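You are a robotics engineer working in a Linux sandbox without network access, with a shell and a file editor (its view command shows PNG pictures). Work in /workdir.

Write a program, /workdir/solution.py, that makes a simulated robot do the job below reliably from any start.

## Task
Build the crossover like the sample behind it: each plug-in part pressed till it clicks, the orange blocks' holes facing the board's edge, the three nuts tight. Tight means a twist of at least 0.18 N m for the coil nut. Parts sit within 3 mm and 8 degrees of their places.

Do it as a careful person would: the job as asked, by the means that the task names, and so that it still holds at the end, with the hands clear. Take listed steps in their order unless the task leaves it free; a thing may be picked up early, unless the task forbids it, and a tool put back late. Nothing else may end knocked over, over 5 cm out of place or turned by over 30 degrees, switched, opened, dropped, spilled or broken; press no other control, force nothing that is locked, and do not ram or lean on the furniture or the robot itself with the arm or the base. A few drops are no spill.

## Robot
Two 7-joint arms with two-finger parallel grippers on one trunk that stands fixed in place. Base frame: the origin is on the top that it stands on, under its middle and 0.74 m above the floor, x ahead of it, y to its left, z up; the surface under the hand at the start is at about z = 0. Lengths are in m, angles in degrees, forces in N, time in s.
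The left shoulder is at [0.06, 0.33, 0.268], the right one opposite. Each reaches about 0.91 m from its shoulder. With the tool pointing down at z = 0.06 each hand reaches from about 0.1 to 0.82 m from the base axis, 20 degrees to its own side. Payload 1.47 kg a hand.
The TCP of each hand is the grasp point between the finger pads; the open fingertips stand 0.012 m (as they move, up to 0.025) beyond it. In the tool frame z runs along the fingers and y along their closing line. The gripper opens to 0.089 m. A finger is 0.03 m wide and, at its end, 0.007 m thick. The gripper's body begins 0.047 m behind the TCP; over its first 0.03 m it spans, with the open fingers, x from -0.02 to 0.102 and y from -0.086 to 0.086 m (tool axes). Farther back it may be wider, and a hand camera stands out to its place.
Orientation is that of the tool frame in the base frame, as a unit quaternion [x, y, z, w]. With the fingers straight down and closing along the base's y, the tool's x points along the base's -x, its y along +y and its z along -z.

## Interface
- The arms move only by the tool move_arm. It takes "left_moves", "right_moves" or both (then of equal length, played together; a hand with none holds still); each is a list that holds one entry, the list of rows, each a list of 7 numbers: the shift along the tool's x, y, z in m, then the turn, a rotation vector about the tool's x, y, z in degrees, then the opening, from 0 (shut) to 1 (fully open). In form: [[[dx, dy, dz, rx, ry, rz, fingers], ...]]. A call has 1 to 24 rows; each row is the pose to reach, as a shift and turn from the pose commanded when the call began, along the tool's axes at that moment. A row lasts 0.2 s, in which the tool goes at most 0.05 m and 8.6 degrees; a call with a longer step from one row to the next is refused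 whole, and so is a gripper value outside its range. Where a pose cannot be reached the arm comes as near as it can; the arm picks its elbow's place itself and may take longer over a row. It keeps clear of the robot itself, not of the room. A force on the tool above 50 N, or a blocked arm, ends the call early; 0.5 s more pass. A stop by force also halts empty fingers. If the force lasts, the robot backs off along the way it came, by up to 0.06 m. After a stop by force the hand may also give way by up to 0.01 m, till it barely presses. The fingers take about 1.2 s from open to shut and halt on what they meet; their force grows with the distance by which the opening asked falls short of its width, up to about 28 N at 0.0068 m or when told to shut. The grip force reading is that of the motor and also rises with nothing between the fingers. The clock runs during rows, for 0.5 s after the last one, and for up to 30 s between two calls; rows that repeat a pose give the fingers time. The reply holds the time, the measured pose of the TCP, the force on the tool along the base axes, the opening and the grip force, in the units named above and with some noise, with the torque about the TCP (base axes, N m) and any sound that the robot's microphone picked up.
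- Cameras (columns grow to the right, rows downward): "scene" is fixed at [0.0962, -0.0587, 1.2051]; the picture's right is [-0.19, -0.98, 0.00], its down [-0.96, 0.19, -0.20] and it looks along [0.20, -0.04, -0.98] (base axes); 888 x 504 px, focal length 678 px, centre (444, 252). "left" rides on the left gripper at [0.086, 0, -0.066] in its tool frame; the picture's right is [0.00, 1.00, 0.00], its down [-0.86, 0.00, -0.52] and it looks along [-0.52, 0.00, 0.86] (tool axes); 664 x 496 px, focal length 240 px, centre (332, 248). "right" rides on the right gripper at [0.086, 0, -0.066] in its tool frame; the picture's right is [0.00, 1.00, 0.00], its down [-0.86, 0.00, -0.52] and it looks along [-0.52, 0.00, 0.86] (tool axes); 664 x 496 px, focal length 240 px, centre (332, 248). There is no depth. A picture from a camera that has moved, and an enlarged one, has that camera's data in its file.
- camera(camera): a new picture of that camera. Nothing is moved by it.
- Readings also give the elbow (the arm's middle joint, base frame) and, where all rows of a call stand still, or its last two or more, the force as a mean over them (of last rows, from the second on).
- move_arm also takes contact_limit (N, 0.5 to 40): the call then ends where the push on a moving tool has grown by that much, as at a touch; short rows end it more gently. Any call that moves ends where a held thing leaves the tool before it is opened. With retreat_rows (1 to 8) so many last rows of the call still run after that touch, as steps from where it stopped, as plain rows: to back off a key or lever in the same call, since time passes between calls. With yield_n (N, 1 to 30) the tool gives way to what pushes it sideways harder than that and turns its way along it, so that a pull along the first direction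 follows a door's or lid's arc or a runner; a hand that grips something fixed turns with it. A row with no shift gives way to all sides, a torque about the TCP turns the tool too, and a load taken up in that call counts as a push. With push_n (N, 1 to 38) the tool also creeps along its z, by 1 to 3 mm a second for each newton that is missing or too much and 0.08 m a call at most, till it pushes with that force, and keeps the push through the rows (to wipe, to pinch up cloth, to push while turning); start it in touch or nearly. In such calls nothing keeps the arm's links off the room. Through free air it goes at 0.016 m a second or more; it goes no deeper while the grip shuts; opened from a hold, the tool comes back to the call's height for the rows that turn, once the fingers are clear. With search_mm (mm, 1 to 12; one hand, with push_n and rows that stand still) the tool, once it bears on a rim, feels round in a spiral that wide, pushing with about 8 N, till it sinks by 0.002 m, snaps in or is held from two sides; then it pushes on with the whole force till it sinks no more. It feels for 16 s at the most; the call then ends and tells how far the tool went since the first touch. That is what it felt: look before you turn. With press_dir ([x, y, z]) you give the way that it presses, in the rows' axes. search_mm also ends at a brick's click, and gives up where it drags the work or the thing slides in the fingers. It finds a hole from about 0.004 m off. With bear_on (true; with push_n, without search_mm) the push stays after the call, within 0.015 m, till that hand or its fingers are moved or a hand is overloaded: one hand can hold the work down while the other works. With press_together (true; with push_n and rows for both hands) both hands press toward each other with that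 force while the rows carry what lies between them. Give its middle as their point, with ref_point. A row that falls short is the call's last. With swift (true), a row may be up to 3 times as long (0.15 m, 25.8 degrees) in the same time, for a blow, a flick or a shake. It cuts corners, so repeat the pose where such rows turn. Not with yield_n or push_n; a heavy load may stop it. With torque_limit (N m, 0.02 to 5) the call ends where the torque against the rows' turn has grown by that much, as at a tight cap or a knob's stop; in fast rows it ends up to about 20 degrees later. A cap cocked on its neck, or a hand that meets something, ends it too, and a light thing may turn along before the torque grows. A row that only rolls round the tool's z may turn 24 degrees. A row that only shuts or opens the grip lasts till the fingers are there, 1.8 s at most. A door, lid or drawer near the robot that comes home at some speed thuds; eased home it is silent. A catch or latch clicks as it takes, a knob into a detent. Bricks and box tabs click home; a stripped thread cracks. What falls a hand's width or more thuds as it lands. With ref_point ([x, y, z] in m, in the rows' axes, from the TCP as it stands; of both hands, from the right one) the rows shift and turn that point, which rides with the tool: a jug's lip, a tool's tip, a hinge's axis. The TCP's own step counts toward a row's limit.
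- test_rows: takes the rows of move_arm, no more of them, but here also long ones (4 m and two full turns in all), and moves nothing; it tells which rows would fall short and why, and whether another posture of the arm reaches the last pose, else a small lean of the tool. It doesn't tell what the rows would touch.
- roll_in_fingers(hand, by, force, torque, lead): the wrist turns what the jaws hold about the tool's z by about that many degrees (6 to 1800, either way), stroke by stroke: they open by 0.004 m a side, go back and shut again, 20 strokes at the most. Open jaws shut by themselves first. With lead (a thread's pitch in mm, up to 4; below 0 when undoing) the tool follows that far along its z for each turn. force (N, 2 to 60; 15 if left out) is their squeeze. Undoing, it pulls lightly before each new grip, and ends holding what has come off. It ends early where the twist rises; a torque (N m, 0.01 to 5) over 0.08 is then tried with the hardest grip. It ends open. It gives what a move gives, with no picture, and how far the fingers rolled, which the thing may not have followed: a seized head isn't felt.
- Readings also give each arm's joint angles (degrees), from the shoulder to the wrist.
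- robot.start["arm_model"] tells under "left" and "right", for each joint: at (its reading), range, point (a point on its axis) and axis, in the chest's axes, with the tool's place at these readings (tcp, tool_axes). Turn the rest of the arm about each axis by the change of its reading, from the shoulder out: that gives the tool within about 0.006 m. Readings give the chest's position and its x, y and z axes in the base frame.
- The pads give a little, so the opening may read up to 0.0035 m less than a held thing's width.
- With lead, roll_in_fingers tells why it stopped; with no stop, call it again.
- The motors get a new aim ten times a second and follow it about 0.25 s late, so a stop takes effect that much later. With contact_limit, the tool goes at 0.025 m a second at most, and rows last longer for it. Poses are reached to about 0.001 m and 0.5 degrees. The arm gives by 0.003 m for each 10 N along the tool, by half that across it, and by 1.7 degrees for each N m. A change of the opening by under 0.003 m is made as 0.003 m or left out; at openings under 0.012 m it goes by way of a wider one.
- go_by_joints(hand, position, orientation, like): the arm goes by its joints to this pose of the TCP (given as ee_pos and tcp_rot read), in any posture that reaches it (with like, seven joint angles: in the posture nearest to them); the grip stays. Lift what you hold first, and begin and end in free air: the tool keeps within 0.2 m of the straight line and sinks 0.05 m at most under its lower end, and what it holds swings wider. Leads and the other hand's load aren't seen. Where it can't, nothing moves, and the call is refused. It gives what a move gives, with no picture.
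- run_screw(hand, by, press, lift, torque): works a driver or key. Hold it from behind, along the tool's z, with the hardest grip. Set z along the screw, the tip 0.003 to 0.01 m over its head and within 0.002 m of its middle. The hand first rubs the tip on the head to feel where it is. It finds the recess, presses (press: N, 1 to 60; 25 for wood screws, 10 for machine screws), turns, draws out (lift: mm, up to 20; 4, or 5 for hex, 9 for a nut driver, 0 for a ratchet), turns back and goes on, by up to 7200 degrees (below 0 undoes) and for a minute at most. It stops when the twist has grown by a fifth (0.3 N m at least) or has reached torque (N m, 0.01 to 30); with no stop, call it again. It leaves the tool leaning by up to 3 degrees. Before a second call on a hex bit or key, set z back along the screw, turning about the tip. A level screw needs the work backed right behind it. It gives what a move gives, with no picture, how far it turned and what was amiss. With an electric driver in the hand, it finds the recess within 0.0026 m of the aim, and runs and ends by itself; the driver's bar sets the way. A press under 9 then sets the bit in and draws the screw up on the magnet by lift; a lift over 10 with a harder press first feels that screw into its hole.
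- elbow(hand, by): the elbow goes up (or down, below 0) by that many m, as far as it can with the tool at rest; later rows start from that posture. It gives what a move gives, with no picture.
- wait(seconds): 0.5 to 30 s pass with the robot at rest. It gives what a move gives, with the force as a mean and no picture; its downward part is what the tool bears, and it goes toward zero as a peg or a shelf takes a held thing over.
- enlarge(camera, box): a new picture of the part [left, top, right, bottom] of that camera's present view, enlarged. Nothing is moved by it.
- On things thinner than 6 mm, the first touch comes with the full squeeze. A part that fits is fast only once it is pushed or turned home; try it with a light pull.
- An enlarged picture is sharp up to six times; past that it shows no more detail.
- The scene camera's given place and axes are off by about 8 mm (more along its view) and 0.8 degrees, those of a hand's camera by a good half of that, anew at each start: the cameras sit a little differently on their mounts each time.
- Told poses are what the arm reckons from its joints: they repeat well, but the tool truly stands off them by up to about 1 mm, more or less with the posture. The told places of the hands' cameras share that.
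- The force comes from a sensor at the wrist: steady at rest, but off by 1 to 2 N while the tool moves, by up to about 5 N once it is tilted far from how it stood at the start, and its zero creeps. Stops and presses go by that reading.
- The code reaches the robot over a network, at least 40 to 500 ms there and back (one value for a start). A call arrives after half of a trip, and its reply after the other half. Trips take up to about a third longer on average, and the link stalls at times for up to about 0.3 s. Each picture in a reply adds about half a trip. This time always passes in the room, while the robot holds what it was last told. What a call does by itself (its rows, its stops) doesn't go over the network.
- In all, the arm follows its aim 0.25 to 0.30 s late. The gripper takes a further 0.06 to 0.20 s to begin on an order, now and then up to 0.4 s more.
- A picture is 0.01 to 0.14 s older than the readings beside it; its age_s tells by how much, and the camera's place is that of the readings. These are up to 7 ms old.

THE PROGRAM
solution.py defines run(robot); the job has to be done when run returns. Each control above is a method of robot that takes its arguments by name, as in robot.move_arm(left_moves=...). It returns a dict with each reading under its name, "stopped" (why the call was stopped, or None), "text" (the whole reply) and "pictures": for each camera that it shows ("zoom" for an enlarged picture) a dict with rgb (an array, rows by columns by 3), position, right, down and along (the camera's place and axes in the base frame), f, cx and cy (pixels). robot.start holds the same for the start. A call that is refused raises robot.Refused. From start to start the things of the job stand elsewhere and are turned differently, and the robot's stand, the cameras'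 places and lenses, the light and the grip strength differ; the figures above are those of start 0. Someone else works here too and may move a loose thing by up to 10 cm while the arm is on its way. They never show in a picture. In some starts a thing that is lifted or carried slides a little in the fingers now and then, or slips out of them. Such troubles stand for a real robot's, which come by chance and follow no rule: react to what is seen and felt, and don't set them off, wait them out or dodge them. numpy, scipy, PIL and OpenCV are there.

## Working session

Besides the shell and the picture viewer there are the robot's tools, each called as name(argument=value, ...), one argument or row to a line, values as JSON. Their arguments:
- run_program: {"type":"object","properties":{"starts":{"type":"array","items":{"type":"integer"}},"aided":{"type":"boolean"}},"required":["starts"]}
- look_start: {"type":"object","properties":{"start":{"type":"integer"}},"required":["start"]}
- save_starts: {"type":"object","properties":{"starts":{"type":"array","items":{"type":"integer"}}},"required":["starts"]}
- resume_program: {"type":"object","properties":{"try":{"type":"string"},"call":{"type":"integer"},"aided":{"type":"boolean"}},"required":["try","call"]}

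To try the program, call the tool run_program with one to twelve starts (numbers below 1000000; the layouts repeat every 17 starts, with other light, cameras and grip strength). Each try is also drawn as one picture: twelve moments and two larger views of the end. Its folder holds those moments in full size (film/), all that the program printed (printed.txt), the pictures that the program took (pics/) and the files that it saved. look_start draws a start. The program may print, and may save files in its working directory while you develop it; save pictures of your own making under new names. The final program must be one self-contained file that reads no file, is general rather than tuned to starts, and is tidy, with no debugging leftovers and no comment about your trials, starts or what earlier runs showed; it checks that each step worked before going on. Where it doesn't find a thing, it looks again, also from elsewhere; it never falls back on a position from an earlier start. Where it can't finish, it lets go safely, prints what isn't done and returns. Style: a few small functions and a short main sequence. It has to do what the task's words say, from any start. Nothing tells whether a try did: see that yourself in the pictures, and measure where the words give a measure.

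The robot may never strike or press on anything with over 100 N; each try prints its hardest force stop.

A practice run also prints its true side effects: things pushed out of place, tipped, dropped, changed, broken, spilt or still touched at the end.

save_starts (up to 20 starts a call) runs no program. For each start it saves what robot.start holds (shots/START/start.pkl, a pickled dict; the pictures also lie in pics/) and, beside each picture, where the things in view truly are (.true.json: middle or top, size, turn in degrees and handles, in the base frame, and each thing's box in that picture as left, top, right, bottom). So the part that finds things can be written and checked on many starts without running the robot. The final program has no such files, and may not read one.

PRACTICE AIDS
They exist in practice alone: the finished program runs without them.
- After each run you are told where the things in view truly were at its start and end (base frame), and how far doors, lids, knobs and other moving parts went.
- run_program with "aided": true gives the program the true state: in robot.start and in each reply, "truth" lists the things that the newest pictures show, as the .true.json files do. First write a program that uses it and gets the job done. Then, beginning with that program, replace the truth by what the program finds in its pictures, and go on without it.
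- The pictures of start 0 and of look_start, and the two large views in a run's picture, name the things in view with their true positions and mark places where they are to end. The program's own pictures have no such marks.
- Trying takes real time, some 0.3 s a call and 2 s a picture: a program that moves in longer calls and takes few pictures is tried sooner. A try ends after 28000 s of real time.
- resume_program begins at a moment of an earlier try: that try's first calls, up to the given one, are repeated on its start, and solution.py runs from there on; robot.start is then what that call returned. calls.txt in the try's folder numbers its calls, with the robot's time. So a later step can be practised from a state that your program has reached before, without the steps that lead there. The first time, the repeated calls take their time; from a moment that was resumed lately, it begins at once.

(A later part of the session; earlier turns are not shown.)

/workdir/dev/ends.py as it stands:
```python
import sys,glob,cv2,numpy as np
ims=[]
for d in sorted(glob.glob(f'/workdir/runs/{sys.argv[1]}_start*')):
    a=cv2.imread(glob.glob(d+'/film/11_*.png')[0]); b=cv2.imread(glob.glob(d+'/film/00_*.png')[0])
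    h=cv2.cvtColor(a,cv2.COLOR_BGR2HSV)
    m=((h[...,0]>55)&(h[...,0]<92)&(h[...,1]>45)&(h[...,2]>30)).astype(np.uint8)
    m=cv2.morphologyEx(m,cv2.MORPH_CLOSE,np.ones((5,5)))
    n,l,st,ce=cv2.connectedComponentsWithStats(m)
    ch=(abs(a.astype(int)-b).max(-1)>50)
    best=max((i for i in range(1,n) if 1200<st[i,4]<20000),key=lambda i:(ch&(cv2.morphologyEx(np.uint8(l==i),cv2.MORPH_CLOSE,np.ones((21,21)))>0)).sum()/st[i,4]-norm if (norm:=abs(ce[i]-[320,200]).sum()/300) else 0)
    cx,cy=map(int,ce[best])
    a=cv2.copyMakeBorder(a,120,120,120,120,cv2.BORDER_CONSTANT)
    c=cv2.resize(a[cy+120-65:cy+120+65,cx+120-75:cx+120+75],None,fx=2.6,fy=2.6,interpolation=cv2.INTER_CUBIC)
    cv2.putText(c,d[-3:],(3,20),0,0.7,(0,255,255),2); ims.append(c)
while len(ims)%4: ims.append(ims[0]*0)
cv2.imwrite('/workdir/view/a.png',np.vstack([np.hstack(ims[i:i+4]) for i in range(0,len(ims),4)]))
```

run_program(
  starts=[561,562,563,564,565,566,567,568,569,570,571,572],
)

```text
start 561: the program ran to its end; ended at 2123 s after 1123 calls; force stops 0; side effects: none; picture: runs/063_start561/film.png
truly, at the start (base frame, m): crossover board middle [0.253, -0.121, 0.026], turned -89.0 degrees; large coil middle [0.107, -0.129, 0.016], turned -177.0 degrees; medium coil middle [0.178, 0.098, 0.014], turned 33.0 degrees; small coil middle [0.165, 0.265, 0.011], turned 178.0 degrees; coil nut middle [0.372, 0.061, 0.009], turned -75.0 degrees; coil nut middle [0.272, 0.158, 0.009], turned -109.0 degrees; coil nut middle [0.401, 0.27, 0.009], turned -167.0 degrees; round capacitor middle [0.339, -0.521, 0.013], turned 37.0 degrees; film capacitor middle [0.371, -0.349, 0.009], turned 159.0 degrees; film capacitor middle [0.423, -0.497, 0.007], turned -168.0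 degrees; power resistor middle [0.153, -0.379, 0.006], turned -31.0 degrees; power resistor middle [0.429, 0.182, 0.006], turned -16.0 degrees; terminal block middle [0.107, -0.243, 0.011], turned -88.0 degrees; terminal block middle [0.278, -0.323, 0.011], turned -101.0 degrees; terminal block middle [0.295, -0.366, 0.008], turned -167.0 degrees; level link middle [0.349, -0.585, 0.007], turned -33.0 degrees
truly, at the end (base frame, m): crossover board middle [0.253, -0.121, 0.026], turned -89.0 degrees; large coil middle [0.306, -0.018, 0.026], turned -145.0 degrees; medium coil middle [0.308, -0.112, 0.023], turned 1.0 degrees; small coil middle [0.309, -0.198, 0.021], turned -96.0 degrees; coil nut middle [0.308, -0.112, 0.045], turned 34.0 degrees; coil nut middle [0.306, -0.018, 0.05], turned -158.0 degrees; coil nut middle [0.309, -0.198, 0.04], turned 96.0 degrees; round capacitor middle [0.24, -0.052, 0.031], turned -6.0 degrees; round capacitor middle [0.239, 0.0, 0.031], turned 22.0 degrees; film capacitor middle [0.241, -0.11, 0.025], turned -89.0 degrees; film capacitor middle [0.242, -0.167, 0.022], turned 91.0 degrees; power resistor middle [0.265, -0.233, 0.019], turned -89.0 degrees; power resistor middle [0.227, -0.234, 0.019], turned -89.0 degrees; terminal block middle [0.181, -0.001, 0.021], turned -88.0 degrees; terminal block middle [0.182, -0.053, 0.021], turned -89.0 degrees; terminal block middle [0.182, -0.105, 0.021], turned -89.0 degrees
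Setback: found no way to bring the terminal block to its place
Setback: the fingers did not get the terminal block
Setback: the level link does not click
Setback: found no way to bring the terminal block to its place

start 562: the program ran to its end; ended at 2160 s after 1067 calls; force stops 0; side effects: none; picture: runs/063_start562/film.png
truly, at the start (base frame, m): crossover board middle [0.3, -0.1, 0.026], turned -90.0 degrees; large coil middle [0.136, 0.165, 0.016], turned -169.0 degrees; medium coil middle [0.461, -0.064, 0.014], turned -72.0 degrees; small coil middle [0.141, -0.031, 0.011], turned 171.0 degrees; coil nut middle [0.472, 0.046, 0.009], turned 90.0 degrees; coil nut middle [0.304, 0.097, 0.009], turned -6.0 degrees; coil nut middle [0.349, 0.107, 0.009], turned -78.0 degrees; round capacitor middle [0.298, -0.514, 0.013], turned -31.0 degrees; round capacitor middle [0.334, -0.299, 0.013], turned -10.0 degrees; film capacitor middle [0.218, -0.43, 0.009], turned 170.0 degrees; film capacitor middle [0.145, -0.105, 0.007], turned 14.0 degrees; power resistor middle [0.144, -0.449, 0.006], turned -141.0 degrees; power resistor middle [0.494, 0.148, 0.006], turned -172.0 degrees; terminal block middle [0.226, -0.306, 0.011], turned -102.0 degrees; terminal block middle [0.435, -0.338, 0.011], turned -103.0 degrees; terminal block middle [0.272, -0.452, 0.008], turned -76.0 degrees
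truly, at the end (base frame, m): crossover board middle [0.299, -0.1, 0.026], turned -90.0 degrees; large coil middle [0.354, 0.003, 0.026], turned -151.0 degrees; medium coil middle [0.355, -0.091, 0.023], turned 60.0 degrees; small coil middle [0.354, -0.178, 0.021], turned 157.0 degrees; coil nut middle [0.354, -0.178, 0.04], turned 39.0 degrees; coil nut middle [0.354, -0.092, 0.045], turned -108.0 degrees; coil nut middle [0.355, 0.002, 0.05], turned -87.0 degrees; round capacitor middle [0.287, -0.03, 0.031], turned 131.0 degrees; round capacitor middle [0.288, 0.022, 0.031], turned -44.0 degrees; film capacitor middle [0.287, -0.088, 0.025], turned 90.0 degrees; film capacitor middle [0.287, -0.145, 0.022], turned 90.0 degrees; power resistor middle [0.27, -0.212, 0.019], turned -90.0 degrees; power resistor middle [0.308, -0.212, 0.019], turned 89.0 degrees; terminal block middle [0.229, -0.029, 0.021], turned -90.0 degrees; terminal block middle [0.23, 0.023, 0.021], turned -90.0 degrees; terminal block middle [0.229, -0.081, 0.021], turned -90.0 degrees
Setback: the level link does not click
Setback: the level link does not click
Setback: the level link slipped out
Setback: the coil nut slipped out

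start 563: the program ran to its end; ended at 2033 s after 997 calls; force stops 0; side effects: none; picture: runs/063_start563/film.png
truly, at the start (base frame, m): crossover board middle [0.3, -0.2, 0.026], turned -90.0 degrees; large coil middle [0.324, 0.221, 0.016], turned 96.0 degrees; medium coil middle [0.285, 0.05, 0.014], turned 26.0 degrees; small coil middle [0.601, 0.125, 0.011], turned 54.0 degrees; coil nut middle [0.352, -0.002, 0.009], turned -114.0 degrees; coil nut middle [0.406, -0.001, 0.009], turned -15.0 degrees; coil nut middle [0.418, 0.072, 0.009], turned -176.0 degrees; round capacitor middle [0.104, -0.506, 0.013], turned -50.0 degrees; round capacitor middle [0.158, -0.168, 0.013], turned -137.0 degrees; film capacitor middle [0.492, -0.529, 0.009], turned 43.0 degrees; film capacitor middle [0.52, -0.42, 0.007], turned -166.0 degrees; power resistor middle [0.426, -0.456, 0.006], turned -132.0 degrees; power resistor middle [0.153, 0.043, 0.006], turned 146.0 degrees; terminal block middle [0.243, -0.47, 0.008], turned -144.0 degrees; terminal block middle [0.358, -0.409, 0.008], turned -28.0 degrees; terminal block middle [0.272, -0.55, 0.011], turned -42.0 degrees
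truly, at the end (base frame, m): crossover board middle [0.296, -0.199, 0.026], turned -89.0 degrees; large coil middle [0.349, -0.095, 0.026], turned 97.0 degrees; medium coil middle [0.351, -0.19, 0.023], turned -8.0 degrees; small coil middle [0.353, -0.276, 0.021], turned 27.0 degrees; coil nut middle [0.349, -0.096, 0.05], turned -155.0 degrees; coil nut middle [0.351, -0.19, 0.045], turned -66.0 degrees; coil nut middle [0.353, -0.275, 0.04], turned 103.0 degrees; round capacitor middle [0.283, -0.129, 0.031], turned -11.0 degrees; round capacitor middle [0.282, -0.077, 0.031], turned 56.0 degrees; film capacitor middle [0.284, -0.187, 0.025], turned -89.0 degrees; film capacitor middle [0.285, -0.244, 0.022], turned 91.0 degrees; power resistor middle [0.271, -0.311, 0.019], turned -89.0 degrees; power resistor middle [0.309, -0.31, 0.019], turned -89.0 degrees; terminal block middle [0.226, -0.182, 0.021], turned -88.0 degrees; terminal block middle [0.225, -0.13, 0.021], turned -89.0 degrees; terminal block middle [0.224, -0.078, 0.021], turned -88.0 degrees
Setback: found no way to bring the terminal block to its place
Setback: the fingers did not get the power resistor
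Setback: found no way to bring the level link to its place
Setback: the power resistor is no longer there

start 564: the program ran to its end; ended at 2473 s after 1209 calls; force stops 0; side effects: none; picture: runs/063_start564/film.png
truly, at the start (base frame, m): crossover board middle [0.266, 0.027, 0.026], turned -84.0 degrees; large coil middle [0.228, 0.37, 0.016], turned 76.0 degrees; medium coil middle [0.047, 0.2, 0.014], turned 34.0 degrees; small coil middle [0.548, 0.19, 0.011], turned 64.0 degrees; coil nut middle [0.444, 0.186, 0.009], turned -53.0 degrees; coil nut middle [0.488, 0.269, 0.009], turned -128.0 degrees; coil nut middle [0.36, 0.358, 0.009], turned -122.0 degrees; round capacitor middle [0.39, -0.265, 0.013], turned -104.0 degrees; round capacitor middle [0.098, -0.073, 0.013], turned -109.0 degrees; film capacitor middle [0.28, -0.265, 0.009], turned 125.0 degrees; film capacitor middle [0.432, -0.203, 0.007], turned 167.0 degrees; power resistor middle [0.23, -0.421, 0.006], turned 100.0 degrees; power resistor middle [0.352, 0.484, 0.006], turned -103.0 degrees; terminal block middle [0.143, -0.177, 0.011], turned -93.0 degrees; terminal block middle [0.452, -0.289, 0.011], turned -95.0 degrees; terminal block middle [0.34, -0.29, 0.011], turned -74.0 degrees
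truly, at the end (base frame, m): crossover board middle [0.266, 0.027, 0.026], turned -84.0 degrees; large coil middle [0.31, 0.135, 0.026], turned 172.0 degrees; medium coil middle [0.321, 0.041, 0.023], turned -102.0 degrees; small coil middle [0.329, -0.045, 0.021], turned 66.0 degrees; coil nut middle [0.31, 0.134, 0.05], turned -120.0 degrees; coil nut middle [0.32, 0.041, 0.045], turned 168.0 degrees; coil nut middle [0.329, -0.045, 0.04], turned 146.0 degrees; round capacitor middle [0.247, 0.096, 0.031], turned -141.0 degrees; round capacitor middle [0.242, 0.147, 0.031], turned -6.0 degrees; film capacitor middle [0.253, 0.038, 0.025], turned 96.0 degrees; film capacitor middle [0.259, -0.019, 0.022], turned 96.0 degrees; power resistor middle [0.25, -0.087, 0.019], turned -84.0 degrees; power resistor middle [0.288, -0.083, 0.019], turned -84.0 degrees; terminal block middle [0.184, 0.141, 0.021], turned -84.0 degrees; terminal block middle [0.195, 0.038, 0.021], turned -84.0 degrees; terminal block middle [0.189, 0.09, 0.021], turned -84.0 degrees
Setback: found no way to bring the power resistor to its place
Setback: the level link does not click
Setback: the level link does not click
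Setback: the level link does not click
Setback: found no small coil where one seemed to be
Setback: found no free way for the arm

start 565: the program ran to its end; ended at 2058 s after 1062 calls; force stops 0; side effects: none; picture: runs/063_start565/film.png
truly, at the start (base frame, m): crossover board middle [0.273, -0.123, 0.026], turned -92.0 degrees; medium coil middle [0.391, 0.361, 0.014], turned -5.0 degrees; small coil middle [0.222, 0.132, 0.011], turned 97.0 degrees; coil nut middle [0.35, 0.155, 0.009], turned -71.0 degrees; coil nut middle [0.417, 0.074, 0.009], turned -116.0 degrees; coil nut middle [0.373, 0.203, 0.009], turned 89.0 degrees; round capacitor middle [0.428, -0.078, 0.013], turned -44.0 degrees; round capacitor middle [0.409, -0.218, 0.013], turned -73.0 degrees; film capacitor middle [0.46, -0.149, 0.009], turned 84.0 degrees; film capacitor middle [0.32, -0.587, 0.007], turned -169.0 degrees; power resistor middle [0.142, -0.389, 0.006], turned -78.0 degrees; power resistor middle [0.428, 0.004, 0.006], turned -120.0 degrees; terminal block middle [0.208, -0.323, 0.011], turned -66.0 degrees; terminal block middle [0.295, -0.374, 0.008], turned -150.0 degrees; terminal block middle [0.191, -0.367, 0.008], turned 81.0 degrees; level link middle [0.412, -0.327, 0.007], turned 88.0 degrees
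truly, at the end (base frame, m): crossover board middle [0.273, -0.123, 0.026], turned -92.0 degrees; large coil middle [0.332, -0.022, 0.026], turned 94.0 degrees; medium coil middle [0.328, -0.117, 0.023], turned -121.0 degrees; small coil middle [0.326, -0.203, 0.021], turned 52.0 degrees; coil nut middle [0.329, -0.117, 0.045], turned -121.0 degrees; coil nut middle [0.331, -0.023, 0.05], turned -155.0 degrees; coil nut middle [0.326, -0.203, 0.04], turned 12.0 degrees; round capacitor middle [0.265, -0.001, 0.031], turned 128.0 degrees; round capacitor middle [0.263, -0.053, 0.031], turned -60.0 degrees; film capacitor middle [0.262, -0.111, 0.025], turned 89.0 degrees; film capacitor middle [0.26, -0.168, 0.022], turned 88.0 degrees; power resistor middle [0.242, -0.234, 0.019], turned -91.0 degrees; power resistor middle [0.28, -0.235, 0.019], turned -92.0 degrees; terminal block middle [0.207, 0.001, 0.021], turned -91.0 degrees; terminal block middle [0.204, -0.103, 0.021], turned -92.0 degrees; terminal block middle [0.205, -0.051, 0.021], turned -92.0 degrees
Setback: the fingers did not get the power resistor
Setback: the terminal block slipped out
Setback: the coil nut slipped out

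start 566: the program ran to its end; ended at 2046 s after 1017 calls; force stops 0; side effects: none; picture: runs/063_start566/film.png
truly, at the start (base frame, m): crossover board middle [0.3, 0.3, 0.026], turned -90.0 degrees; large coil middle [0.61, 0.55, 0.016], turned 138.0 degrees; medium coil middle [0.324, 0.694, 0.014], turned 98.0 degrees; small coil middle [0.134, 0.52, 0.011], turned 130.0 degrees; coil nut middle [0.325, 0.498, 0.009], turned 120.0 degrees; coil nut middle [0.448, 0.545, 0.009], turned -58.0 degrees; coil nut middle [0.436, 0.759, 0.009], turned 164.0 degrees; round capacitor middle [0.37, -0.104, 0.013], turned 151.0 degrees; round capacitor middle [0.128, 0.233, 0.013], turned -74.0 degrees; film capacitor middle [0.519, -0.005, 0.009], turned 177.0 degrees; film capacitor middle [0.329, 0.1, 0.007], turned 5.0 degrees; power resistor middle [0.424, 0.017, 0.006], turned -162.0 degrees; power resistor middle [0.396, 0.627, 0.006], turned -132.0 degrees; terminal block middle [0.169, 0.076, 0.011], turned -103.0 degrees; terminal block middle [0.313, -0.011, 0.011], turned -103.0 degrees; terminal block middle [0.161, 0.002, 0.011], turned -103.0 degrees
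truly, at the end (base frame, m): crossover board middle [0.3, 0.3, 0.026], turned -90.0 degrees; large coil middle [0.356, 0.402, 0.026], turned 136.0 degrees; medium coil middle [0.356, 0.308, 0.023], turned 31.0 degrees; small coil middle [0.355, 0.221, 0.021], turned 99.0 degrees; coil nut middle [0.355, 0.222, 0.04], turned 40.0 degrees; coil nut middle [0.355, 0.308, 0.045], turned -135.0 degrees; coil nut middle [0.355, 0.402, 0.05], turned 115.0 degrees; round capacitor middle [0.288, 0.37, 0.031], turned 80.0 degrees; round capacitor middle [0.288, 0.422, 0.031], turned 97.0 degrees; film capacitor middle [0.288, 0.312, 0.025], turned -90.0 degrees; film capacitor middle [0.288, 0.255, 0.022], turned -90.0 degrees; power resistor middle [0.272, 0.188, 0.019], turned -90.0 degrees; power resistor middle [0.31, 0.188, 0.019], turned -90.0 degrees; terminal block middle [0.23, 0.422, 0.021], turned -90.0 degrees; terminal block middle [0.23, 0.318, 0.021], turned -90.0 degrees; terminal block middle [0.23, 0.37, 0.021], turned -90.0 degrees
Setback: the level link does not click
Setback: the fingers did not get the coil nut

start 567: the program ran to its end; ended at 2605 s after 1422 calls; force stops 0; side effects: none; picture: runs/063_start567/film.png
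truly, at the start (base frame, m): crossover board middle [0.263, -0.093, 0.026], turned -170.0 degrees; large coil middle [0.603, 0.138, 0.016], turned 66.0 degrees; medium coil middle [0.332, 0.183, 0.014], turned 165.0 degrees; small coil middle [0.077, 0.206, 0.011], turned 13.0 degrees; coil nut middle [0.328, 0.093, 0.009], turned 51.0 degrees; coil nut middle [0.5, 0.146, 0.009], turned -129.0 degrees; coil nut middle [0.348, 0.271, 0.009], turned -86.0 degrees; round capacitor middle [0.372, -0.251, 0.013], turned 100.0 degrees; round capacitor middle [0.233, -0.253, 0.013], turned -15.0 degrees; film capacitor middle [0.44, -0.302, 0.009], turned -1.0 degrees; film capacitor middle [0.506, -0.384, 0.007], turned 64.0 degrees; power resistor middle [0.372, -0.539, 0.006], turned 15.0 degrees; power resistor middle [0.229, 0.143, 0.006], turned 172.0 degrees; terminal block middle [0.307, -0.262, 0.011], turned -122.0 degrees; terminal block middle [0.406, -0.393, 0.011], turned -114.0 degrees; terminal block middle [0.347, -0.349, 0.008], turned 142.0 degrees
truly, at the end (base frame, m): crossover board middle [0.262, -0.093, 0.026], turned -170.0 degrees; large coil middle [0.373, -0.129, 0.026], turned 36.0 degrees; medium coil middle [0.28, -0.146, 0.023], turned 125.0 degrees; small coil middle [0.196, -0.162, 0.021], turned -3.0 degrees; coil nut middle [0.28, -0.146, 0.045], turned -31.0 degrees; coil nut middle [0.196, -0.161, 0.04], turned 95.0 degrees; coil nut middle [0.373, -0.129, 0.05], turned -142.0 degrees; round capacitor middle [0.329, -0.069, 0.031], turned -27.0 degrees; round capacitor middle [0.38, -0.059, 0.031], turned -129.0 degrees; film capacitor middle [0.272, -0.079, 0.025], turned -170.0 degrees; film capacitor middle [0.216,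 -0.089, 0.022], turned 10.0 degrees; power resistor middle [0.154, -0.123, 0.019], turned 10.0 degrees; power resistor middle [0.147, -0.086, 0.019], turned -170.0 degrees; terminal block middle [0.37, -0.002, 0.021], turned -170.0 degrees; terminal block middle [0.268, -0.021, 0.021], turned -169.0 degrees; terminal block middle [0.319, -0.012, 0.021], turned -170.0 degrees
Setback: found no way to bring the terminal block to its place
Setback: found no power resistor where one seemed to be
Setback: the level link does not go into its place
Setback: the red film capacitor slipped out
Setback: the level link does not click
Setback: the red film capacitor has moved
Setback: the level link does not click
Setback: the small coil slipped out
Setback: the fingers did not get the small coil
Setback: the level link slipped out
Setback: the level link does not go into its place
Setback: the level link does not click
Setback: the level link does not click
Setback: the coil nut slipped out

start 568: the program ran to its end; ended at 2036 s after 1157 calls; force stops 0; side effects: none; picture: runs/063_start568/film.png
truly, at the start (base frame, m): crossover board middle [0.293, 0.099, 0.026], turned -91.0 degrees; large coil middle [0.365, 0.546, 0.016], turned 112.0 degrees; medium coil middle [0.11, 0.446, 0.014], turned -58.0 degrees; small coil middle [0.289, 0.349, 0.011], turned -66.0 degrees; coil nut middle [0.357, 0.338, 0.009], turned 84.0 degrees; coil nut middle [0.409, 0.301, 0.009], turned -126.0 degrees; coil nut middle [0.339, 0.421, 0.009], turned -111.0 degrees; round capacitor middle [0.538, -0.111, 0.013], turned -131.0 degrees; round capacitor middle [0.122, -0.192, 0.013], turned -64.0 degrees; film capacitor middle [0.384, -0.151, 0.009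], turned 6.0 degrees; film capacitor middle [0.252, -0.315, 0.007], turned 131.0 degrees; power resistor middle [0.578, -0.249, 0.006], turned 91.0 degrees; power resistor middle [0.478, 0.252, 0.006], turned -146.0 degrees; terminal block middle [0.355, -0.102, 0.008], turned 124.0 degrees; terminal block middle [0.302, -0.084, 0.011], turned -116.0 degrees; terminal block middle [0.195, -0.198, 0.011], turned -85.0 degrees
truly, at the end (base frame, m): crossover board middle [0.292, 0.098, 0.026], turned -91.0 degrees; large coil middle [0.349, 0.199, 0.026], turned 18.0 degrees; medium coil middle [0.347, 0.105, 0.023], turned 145.0 degrees; small coil middle [0.346, 0.018, 0.021], turned 47.0 degrees; coil nut middle [0.346, 0.019, 0.04], turned 35.0 degrees; coil nut middle [0.348, 0.105, 0.045], turned 147.0 degrees; coil nut middle [0.349, 0.199, 0.05], turned 168.0 degrees; round capacitor middle [0.282, 0.168, 0.031], turned -39.0 degrees; round capacitor middle [0.282, 0.22, 0.031], turned 67.0 degrees; film capacitor middle [0.281, 0.11, 0.025], turned -91.0 degrees; film capacitor middle [0.28, 0.053, 0.022], turned 89.0 degrees; power resistor middle [0.263, -0.014, 0.019], turned -91.0 degrees; power resistor middle [0.301, -0.015, 0.019], turned -91.0 degrees; terminal block middle [0.224, 0.221, 0.021], turned -91.0 degrees; terminal block middle [0.224, 0.169, 0.021], turned -91.0 degrees; terminal block middle [0.223, 0.117, 0.021], turned -91.0 degrees
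Setback: the level link does not click
Setback: the red film capacitor slipped out
Setback: the level link does not click
Setback: the medium coil slipped out
Setback: the fingers did not get the large coil
Setback: the large coil is no longer there
Setback: the large coil slipped out

start 569: the program ran to its end; ended at 1988 s after 1055 calls; force stops 0; side effects: none; picture: runs/063_start569/film.png
truly, at the start (base frame, m): crossover board middle [0.281, -0.053, 0.026], turned -92.0 degrees; large coil middle [0.063, 0.114, 0.016], turned -144.0 degrees; medium coil middle [0.334, 0.225, 0.014], turned 14.0 degrees; small coil middle [0.272, 0.35, 0.011], turned 4.0 degrees; coil nut middle [0.435, -0.007, 0.009], turned 69.0 degrees; coil nut middle [0.413, 0.151, 0.009], turned -84.0 degrees; coil nut middle [0.456, 0.272, 0.009], turned 91.0 degrees; round capacitor middle [0.165, -0.447, 0.013], turned -81.0 degrees; round capacitor middle [0.264, -0.559, 0.013], turned -99.0 degrees; film capacitor middle [0.477, -0.212, 0.009], turned -159.0 degrees; film capacitor middle [0.215, -0.52, 0.007], turned 14.0 degrees; power resistor middle [0.178, -0.283, 0.006], turned -17.0 degrees; power resistor middle [0.417, -0.081, 0.006], turned 108.0 degrees; terminal block middle [0.259, -0.273, 0.008], turned -27.0 degrees; terminal block middle [0.383, -0.312, 0.011], turned -142.0 degrees; terminal block middle [0.277, -0.46, 0.011], turned -88.0 degrees
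truly, at the end (base frame, m): crossover board middle [0.281, -0.053, 0.026], turned -93.0 degrees; large coil middle [0.341, 0.046, 0.026], turned 158.0 degrees; medium coil middle [0.336, -0.048, 0.023], turned 2.0 degrees; small coil middle [0.332, -0.134, 0.021], turned 27.0 degrees; coil nut middle [0.341, 0.046, 0.05], turned 21.0 degrees; coil nut middle [0.336, -0.048, 0.045], turned -96.0 degrees; coil nut middle [0.332, -0.134, 0.04], turned 1.0 degrees; round capacitor middle [0.275, 0.07, 0.031], turned 131.0 degrees; round capacitor middle [0.272, 0.018, 0.031], turned 36.0 degrees; film capacitor middle [0.269, -0.04, 0.025], turned 87.0 degrees; film capacitor middle [0.267, -0.097, 0.022], turned -93.0 degrees; power resistor middle [0.247, -0.163, 0.019], turned -93.0 degrees; power resistor middle [0.285, -0.165, 0.019], turned -93.0 degrees; terminal block middle [0.217, 0.072, 0.021], turned -94.0 degrees; terminal block middle [0.214, 0.02, 0.021], turned -93.0 degrees; terminal block middle [0.212, -0.032, 0.021], turned -93.0 degrees
Setback: the fingers did not get the power resistor
Setback: the level link does not click

start 570: the program ran to its end; ended at 2046 s after 1053 calls; force stops 0; side effects: none; picture: runs/063_start570/film.png
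truly, at the start (base frame, m): crossover board middle [0.3, -0.1, 0.026], turned -90.0 degrees; medium coil middle [0.397, 0.337, 0.014], turned -66.0 degrees; small coil middle [0.159, 0.214, 0.011], turned 161.0 degrees; coil nut middle [0.339, 0.139, 0.009], turned -18.0 degrees; coil nut middle [0.291, 0.102, 0.009], turned 73.0 degrees; coil nut middle [0.46, 0.088, 0.009], turned 10.0 degrees; round capacitor middle [0.428, -0.507, 0.013], turned 157.0 degrees; round capacitor middle [0.448, -0.078, 0.013], turned -24.0 degrees; film capacitor middle [0.411, -0.316, 0.009], turned 123.0 degrees; film capacitor middle [0.359, -0.531, 0.007], turned -57.0 degrees; power resistor middle [0.411, -0.424, 0.006], turned -58.0 degrees; power resistor middle [0.188, 0.101, 0.006], turned -156.0 degrees; terminal block middle [0.256, -0.323, 0.011], turned -110.0 degrees; terminal block middle [0.358, -0.341, 0.011], turned -102.0 degrees; terminal block middle [0.274, -0.47, 0.008], turned -69.0 degrees; level link middle [0.197, -0.558, 0.007], turned -48.0 degrees
truly, at the end (base frame, m): crossover board middle [0.3, -0.1, 0.026], turned -90.0 degrees; large coil middle [0.355, 0.002, 0.026], turned -165.0 degrees; medium coil middle [0.355, -0.093, 0.023], turned -122.0 degrees; small coil middle [0.356, -0.179, 0.021], turned -159.0 degrees; coil nut middle [0.355, -0.092, 0.045], turned -75.0 degrees; coil nut middle [0.355, 0.002, 0.05], turned 29.0 degrees; coil nut middle [0.355, -0.178, 0.04], turned -72.0 degrees; round capacitor middle [0.288, -0.03, 0.031], turned 63.0 degrees; round capacitor middle [0.288, 0.022, 0.031], turned 119.0 degrees; film capacitor middle [0.288, -0.088, 0.025], turned -90.0 degrees; film capacitor middle [0.288, -0.145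, 0.022], turned -90.0 degrees; power resistor middle [0.272, -0.212, 0.019], turned -90.0 degrees; power resistor middle [0.31, -0.212, 0.019], turned 90.0 degrees; terminal block middle [0.23, -0.082, 0.021], turned -90.0 degrees; terminal block middle [0.23, -0.03, 0.021], turned -90.0 degrees; terminal block middle [0.23, 0.022, 0.021], turned -90.0 degrees
Setback: found no way to bring the yellow film capacitor to its place
Setback: found no way to bring the terminal block to its place
Setback: the arm refused every way
Setback: the level link does not click
Setback: the fingers did not get the coil nut

start 571: the program ran to its end; ended at 2342 s after 1115 calls; force stops 0; side effects: none; picture: runs/063_start571/film.png
truly, at the start (base frame, m): crossover board middle [0.308, 0.036, 0.026], turned 97.0 degrees; large coil middle [0.189, 0.39, 0.016], turned -83.0 degrees; medium coil middle [0.09, 0.189, 0.014], turned 151.0 degrees; small coil middle [0.494, 0.458, 0.011], turned -163.0 degrees; coil nut middle [0.316, 0.281, 0.009], turned -7.0 degrees; coil nut middle [0.318, 0.356, 0.009], turned -122.0 degrees; coil nut middle [0.422, 0.302, 0.009], turned 41.0 degrees; round capacitor middle [0.574, -0.265, 0.013], turned -96.0 degrees; round capacitor middle [0.246, -0.237, 0.013], turned -85.0 degrees; film capacitor middle [0.129, -0.029, 0.009], turned 63.0 degrees; film capacitor middle [0.426, -0.357, 0.007], turned 23.0 degrees; power resistor middle [0.38, -0.285, 0.006], turned -33.0 degrees; power resistor middle [0.42, 0.361, 0.006], turned 5.0 degrees; terminal block middle [0.349, -0.159, 0.008], turned -58.0 degrees; terminal block middle [0.293, -0.341, 0.011], turned -32.0 degrees; level link middle [0.186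, -0.436, 0.007], turned -26.0 degrees
truly, at the end (base frame, m): crossover board middle [0.306, 0.036, 0.026], turned 97.0 degrees; large coil middle [0.264, -0.071, 0.026], turned -173.0 degrees; medium coil middle [0.252, 0.022, 0.023], turned -71.0 degrees; small coil middle [0.243, 0.107, 0.021], turned 133.0 degrees; coil nut middle [0.263, -0.071, 0.05], turned -53.0 degrees; coil nut middle [0.243, 0.107, 0.04], turned 87.0 degrees; coil nut middle [0.252, 0.022, 0.045], turned -50.0 degrees; round capacitor middle [0.326, -0.032, 0.031], turned -122.0 degrees; round capacitor middle [0.332, -0.083, 0.031], turned 39.0 degrees; film capacitor middle [0.319, 0.026, 0.025], turned -83.0 degrees; film capacitor middle [0.313, 0.082, 0.022], turned -83.0 degrees; power resistor middle [0.283, 0.146, 0.019], turned 97.0 degrees; power resistor middle [0.321, 0.151, 0.019], turned -83.0 degrees; terminal block middle [0.384, -0.025, 0.021], turned 97.0 degrees; terminal block middle [0.39, -0.077, 0.021], turned 97.0 degrees; terminal block middle [0.378, 0.027, 0.021], turned 97.0 degrees
Setback: found no way to bring the round capacitor to its place
Setback: the level link does not click
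Setback: the level link does not click
Setback: found no way to bring the round capacitor to its place

start 572: the program ran to its end; ended at 2022 s after 1008 calls; force stops 0; side effects: none; picture: runs/063_start572/film.png
truly, at the start (base frame, m): crossover board middle [0.26, -0.271, 0.026], turned -101.0 degrees; large coil middle [0.187, 0.077, 0.016], turned -79.0 degrees; medium coil middle [0.244, -0.028, 0.014], turned -161.0 degrees; small coil middle [0.514, -0.071, 0.011], turned -62.0 degrees; coil nut middle [0.414, -0.13, 0.009], turned -179.0 degrees; coil nut middle [0.477, -0.011, 0.009], turned -65.0 degrees; coil nut middle [0.557, 0.052, 0.009], turned -62.0 degrees; round capacitor middle [0.564, -0.631, 0.013], turned -33.0 degrees; round capacitor middle [0.397, -0.63, 0.013], turned 20.0 degrees; film capacitor middle [0.519, -0.516, 0.009], turned 145.0 degrees; film capacitor middle [0.384, -0.502, 0.007], turned -109.0 degrees; power resistor middle [0.494, -0.71, 0.006], turned 129.0 degrees; power resistor middle [0.118, -0.055, 0.006], turned -104.0 degrees; terminal block middle [0.343, -0.485, 0.011], turned -98.0 degrees; terminal block middle [0.418, -0.551, 0.011], turned -144.0 degrees; terminal block middle [0.145, -0.602, 0.008], turned 174.0 degrees
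truly, at the end (base frame, m): crossover board middle [0.26, -0.271, 0.026], turned -101.0 degrees; large coil middle [0.333, -0.181, 0.026], turned -130.0 degrees; medium coil middle [0.315, -0.273, 0.023], turned -160.0 degrees; small coil middle [0.299, -0.358, 0.021], turned -143.0 degrees; coil nut middle [0.333, -0.181, 0.05], turned 40.0 degrees; coil nut middle [0.315, -0.273, 0.045], turned -136.0 degrees; coil nut middle [0.299, -0.358, 0.04], turned 98.0 degrees; round capacitor middle [0.261, -0.2, 0.031], turned -3.0 degrees; round capacitor middle [0.27, -0.149, 0.031], turned -47.0 degrees; film capacitor middle [0.25, -0.257, 0.025], turned -101.0 degrees; film capacitor middle [0.24, -0.313, 0.022], turned -101.0 degrees; power resistor middle [0.211, -0.376, 0.019], turned -101.0 degrees; power resistor middle [0.249, -0.383, 0.019], turned -101.0 degrees; terminal block middle [0.213, -0.138, 0.021], turned -101.0 degrees; terminal block middle [0.194, -0.24, 0.021], turned -101.0 degrees; terminal block middle [0.204, -0.189, 0.021], turned -101.0 degrees
Setback: found no way to bring the red film capacitor to its place
Setback: found no way to bring the power resistor to its place
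Setback: found no small coil where one seemed to be
```

```bash
cd /workdir; python dev/ends.py 063; cmp solution.py bak/final062.py && echo same; grep -l "Not done\|Stopped\|Traceback" runs/06[23]_start*/printed.txt; echo "slip tries:"; grep -l "slipped out" runs/06[23]_start*/printed.txt | wc -l; echo "slips:"; cat runs/06[23]_start*/printed.txt | grep -c "slipped out"; cat runs/06[23]_start*/printed.txt | sed 's/the [a-z ]* \(slipped out\)/\1/; s/did not get.*/did not get/; s/found no way.*/found no way/; s/found no .* where/found none where/' | sort | uniq -c | sort -rn; grep -n "open(\|import os\|pickle\|truth" solution.py
```

```text
same
slip tries:
11
slips:
36
     36 Setback: slipped out
     35 Setback: the level link does not click
     28 Setback: found no way
     10 Setback: the fingers did not get
      6 Setback: found none where one seemed to be
      2 Setback: the red film capacitor has moved
      2 Setback: the level link does not go into its place
      2 Setback: found no free way for the arm
      1 Setback: the round capacitor is no longer there
      1 Setback: the round capacitor has moved
      1 Setback: the power resistor is no longer there
      1 Setback: the large coil is no longer there
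      1 Setback: the fingers met something on their way to the yellow film capacitor
      1 Setback: the board has moved
      1 Setback: the arm refused every way
      1 Setback: something lies where the terminal block was to be set down
```

View /workdir/view/a.png

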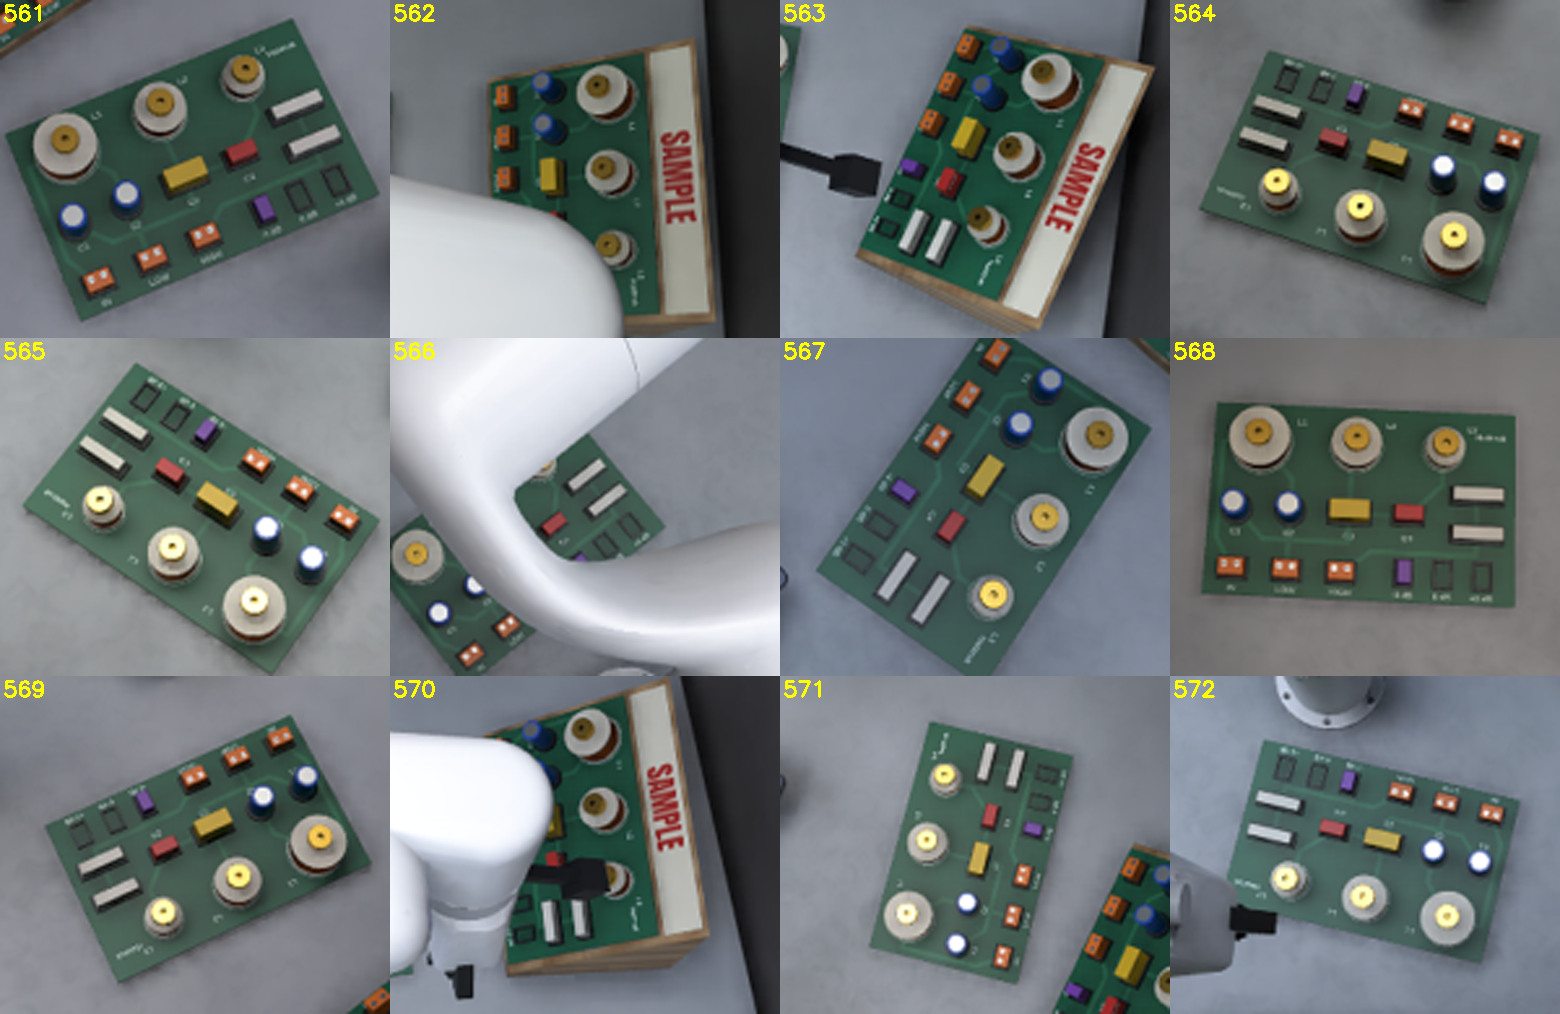

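```bash
cd /workdir; python - <<'E'
import cv2,glob,numpy as np
rows=[]
for s in (562,563,566,570):
    d=f'runs/063_start{s}'
    a=cv2.imread(glob.glob(d+'/film/11_*.png')[0])
    f=cv2.imread(d+'/film.png'); print(a.shape,f.shape)
    cv2.putText(a,str(s),(3,20),0,0.7,(0,255,255),2); rows.append(cv2.resize(a,(888,504)))
cv2.imwrite('view/a.png',np.vstack([np.hstack(rows[:2]),np.hstack(rows[2:])]))
E
ls runs/063_start566/film
```

```text
(400, 640, 3) (1000, 1280, 3)
(400, 640, 3) (1000, 1280, 3)
(400, 640, 3) (1000, 1280, 3)
(400, 640, 3) (1000, 1280, 3)
00_0s.png
01_48s.png
02_123s.png
03_192s.png
04_297s.png
05_455s.png
06_696s.png
07_862s.png
08_1060s.png
09_1308s.png
10_1807s.png
11_2046s.png
```

View /workdir/view/a.png

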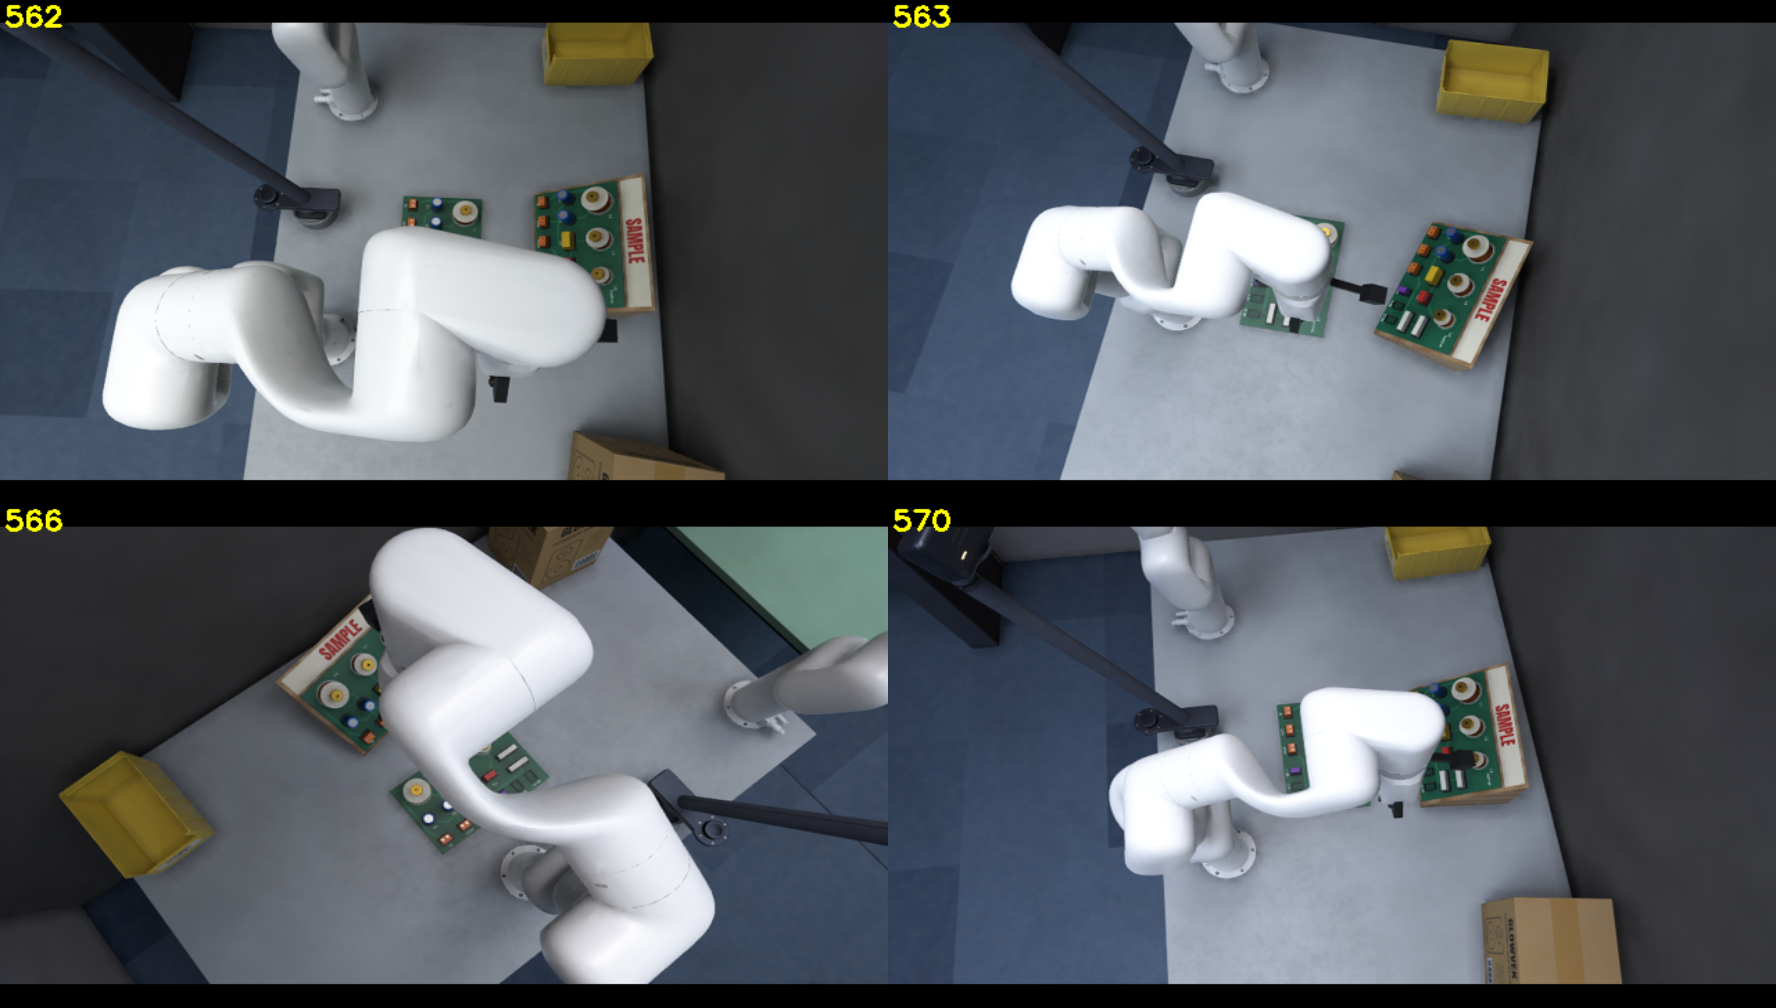

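View /workdir/runs/063_start566/film.png

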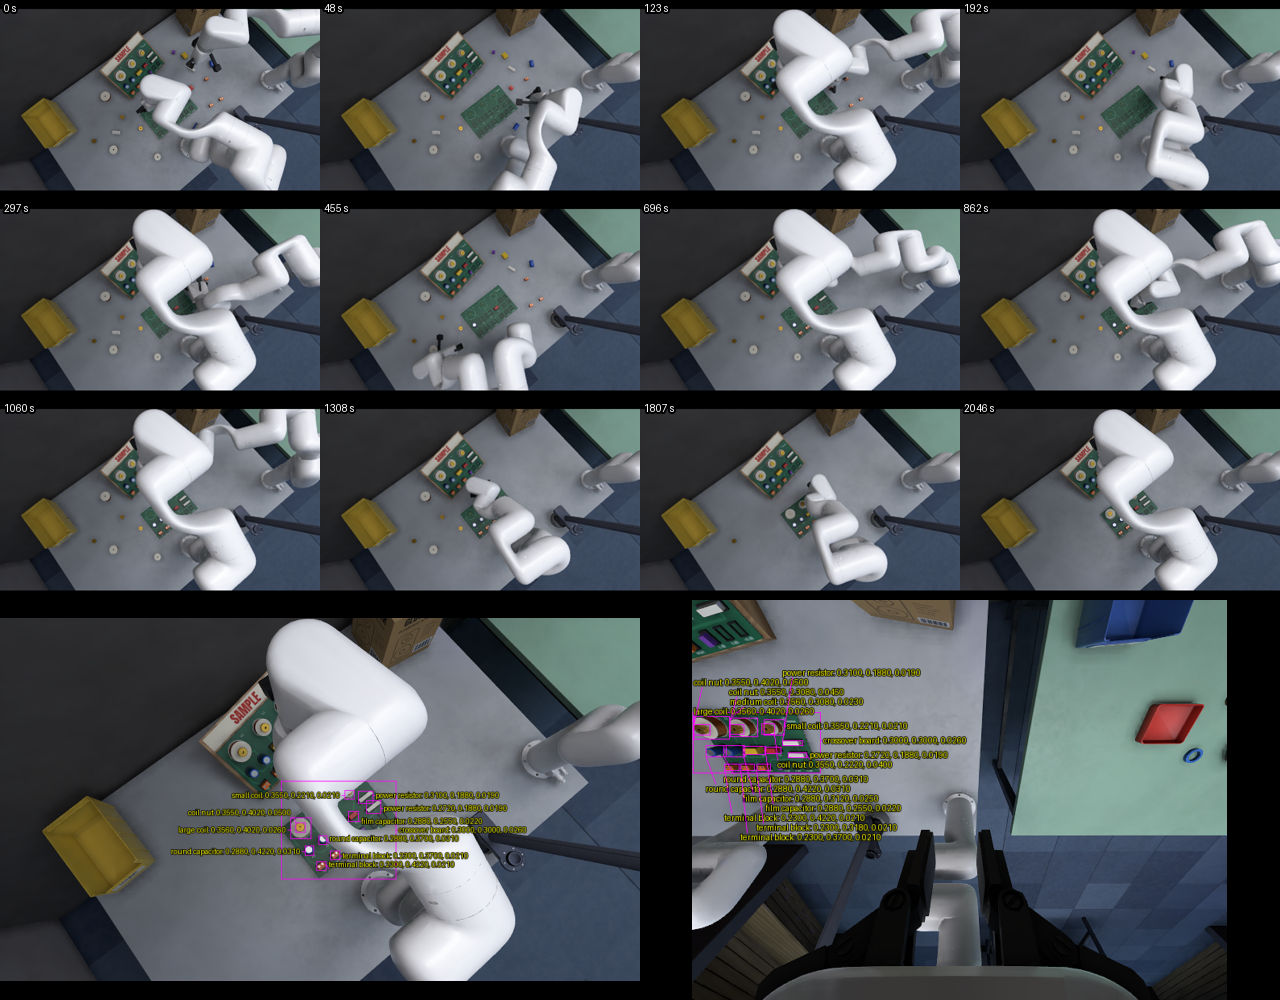

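```bash
cd /workdir; python - <<'E'
import cv2,glob,numpy as np,re,os
ims=[]
for s in (562,563,566,570):
    fs=sorted(glob.glob(f'runs/063_start{s}/pics/*.png'),key=lambda f:int(re.match(r'\d+',os.path.basename(f))[0]))
    fs=[f for f in fs if 'zoom' not in f and 'scene' not in f][-6:]
    def purple(f):
        h=cv2.cvtColor(cv2.imread(f),cv2.COLOR_BGR2HSV); return ((abs(h[...,0].astype(int)-134)<12)&(h[...,1]>90)&(h[...,2]>50)).sum()
    f=max(fs,key=purple); print(s,[os.path.basename(x) for x in fs],f)
    a=cv2.resize(cv2.imread(f),(664,496)); cv2.putText(a,str(s),(3,20),0,0.7,(0,255,255),2); ims.append(a)
cv2.imwrite('view/a.png',np.vstack([np.hstack(ims[:2]),np.hstack(ims[2:])]))
E
```

```text
562 ['1020_left.png', '1034_left.png', '1040_left.png', '1080_left.png', '1095_left.png', '1100_left.png'] runs/063_start562/pics/1034_left.png
563 ['946_right.png', '961_right.png', '966_right.png', '1007_right.png', '1021_right.png', '1026_right.png'] runs/063_start563/pics/1026_right.png
566 ['966_left.png', '980_left.png', '985_left.png', '1031_left.png', '1045_left.png', '1050_left.png'] runs/063_start566/pics/985_left.png
570 ['1000_left.png', '1014_left.png', '1019_left.png', '1063_right.png', '1078_right.png', '1083_right.png'] runs/063_start570/pics/1014_left.png
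```

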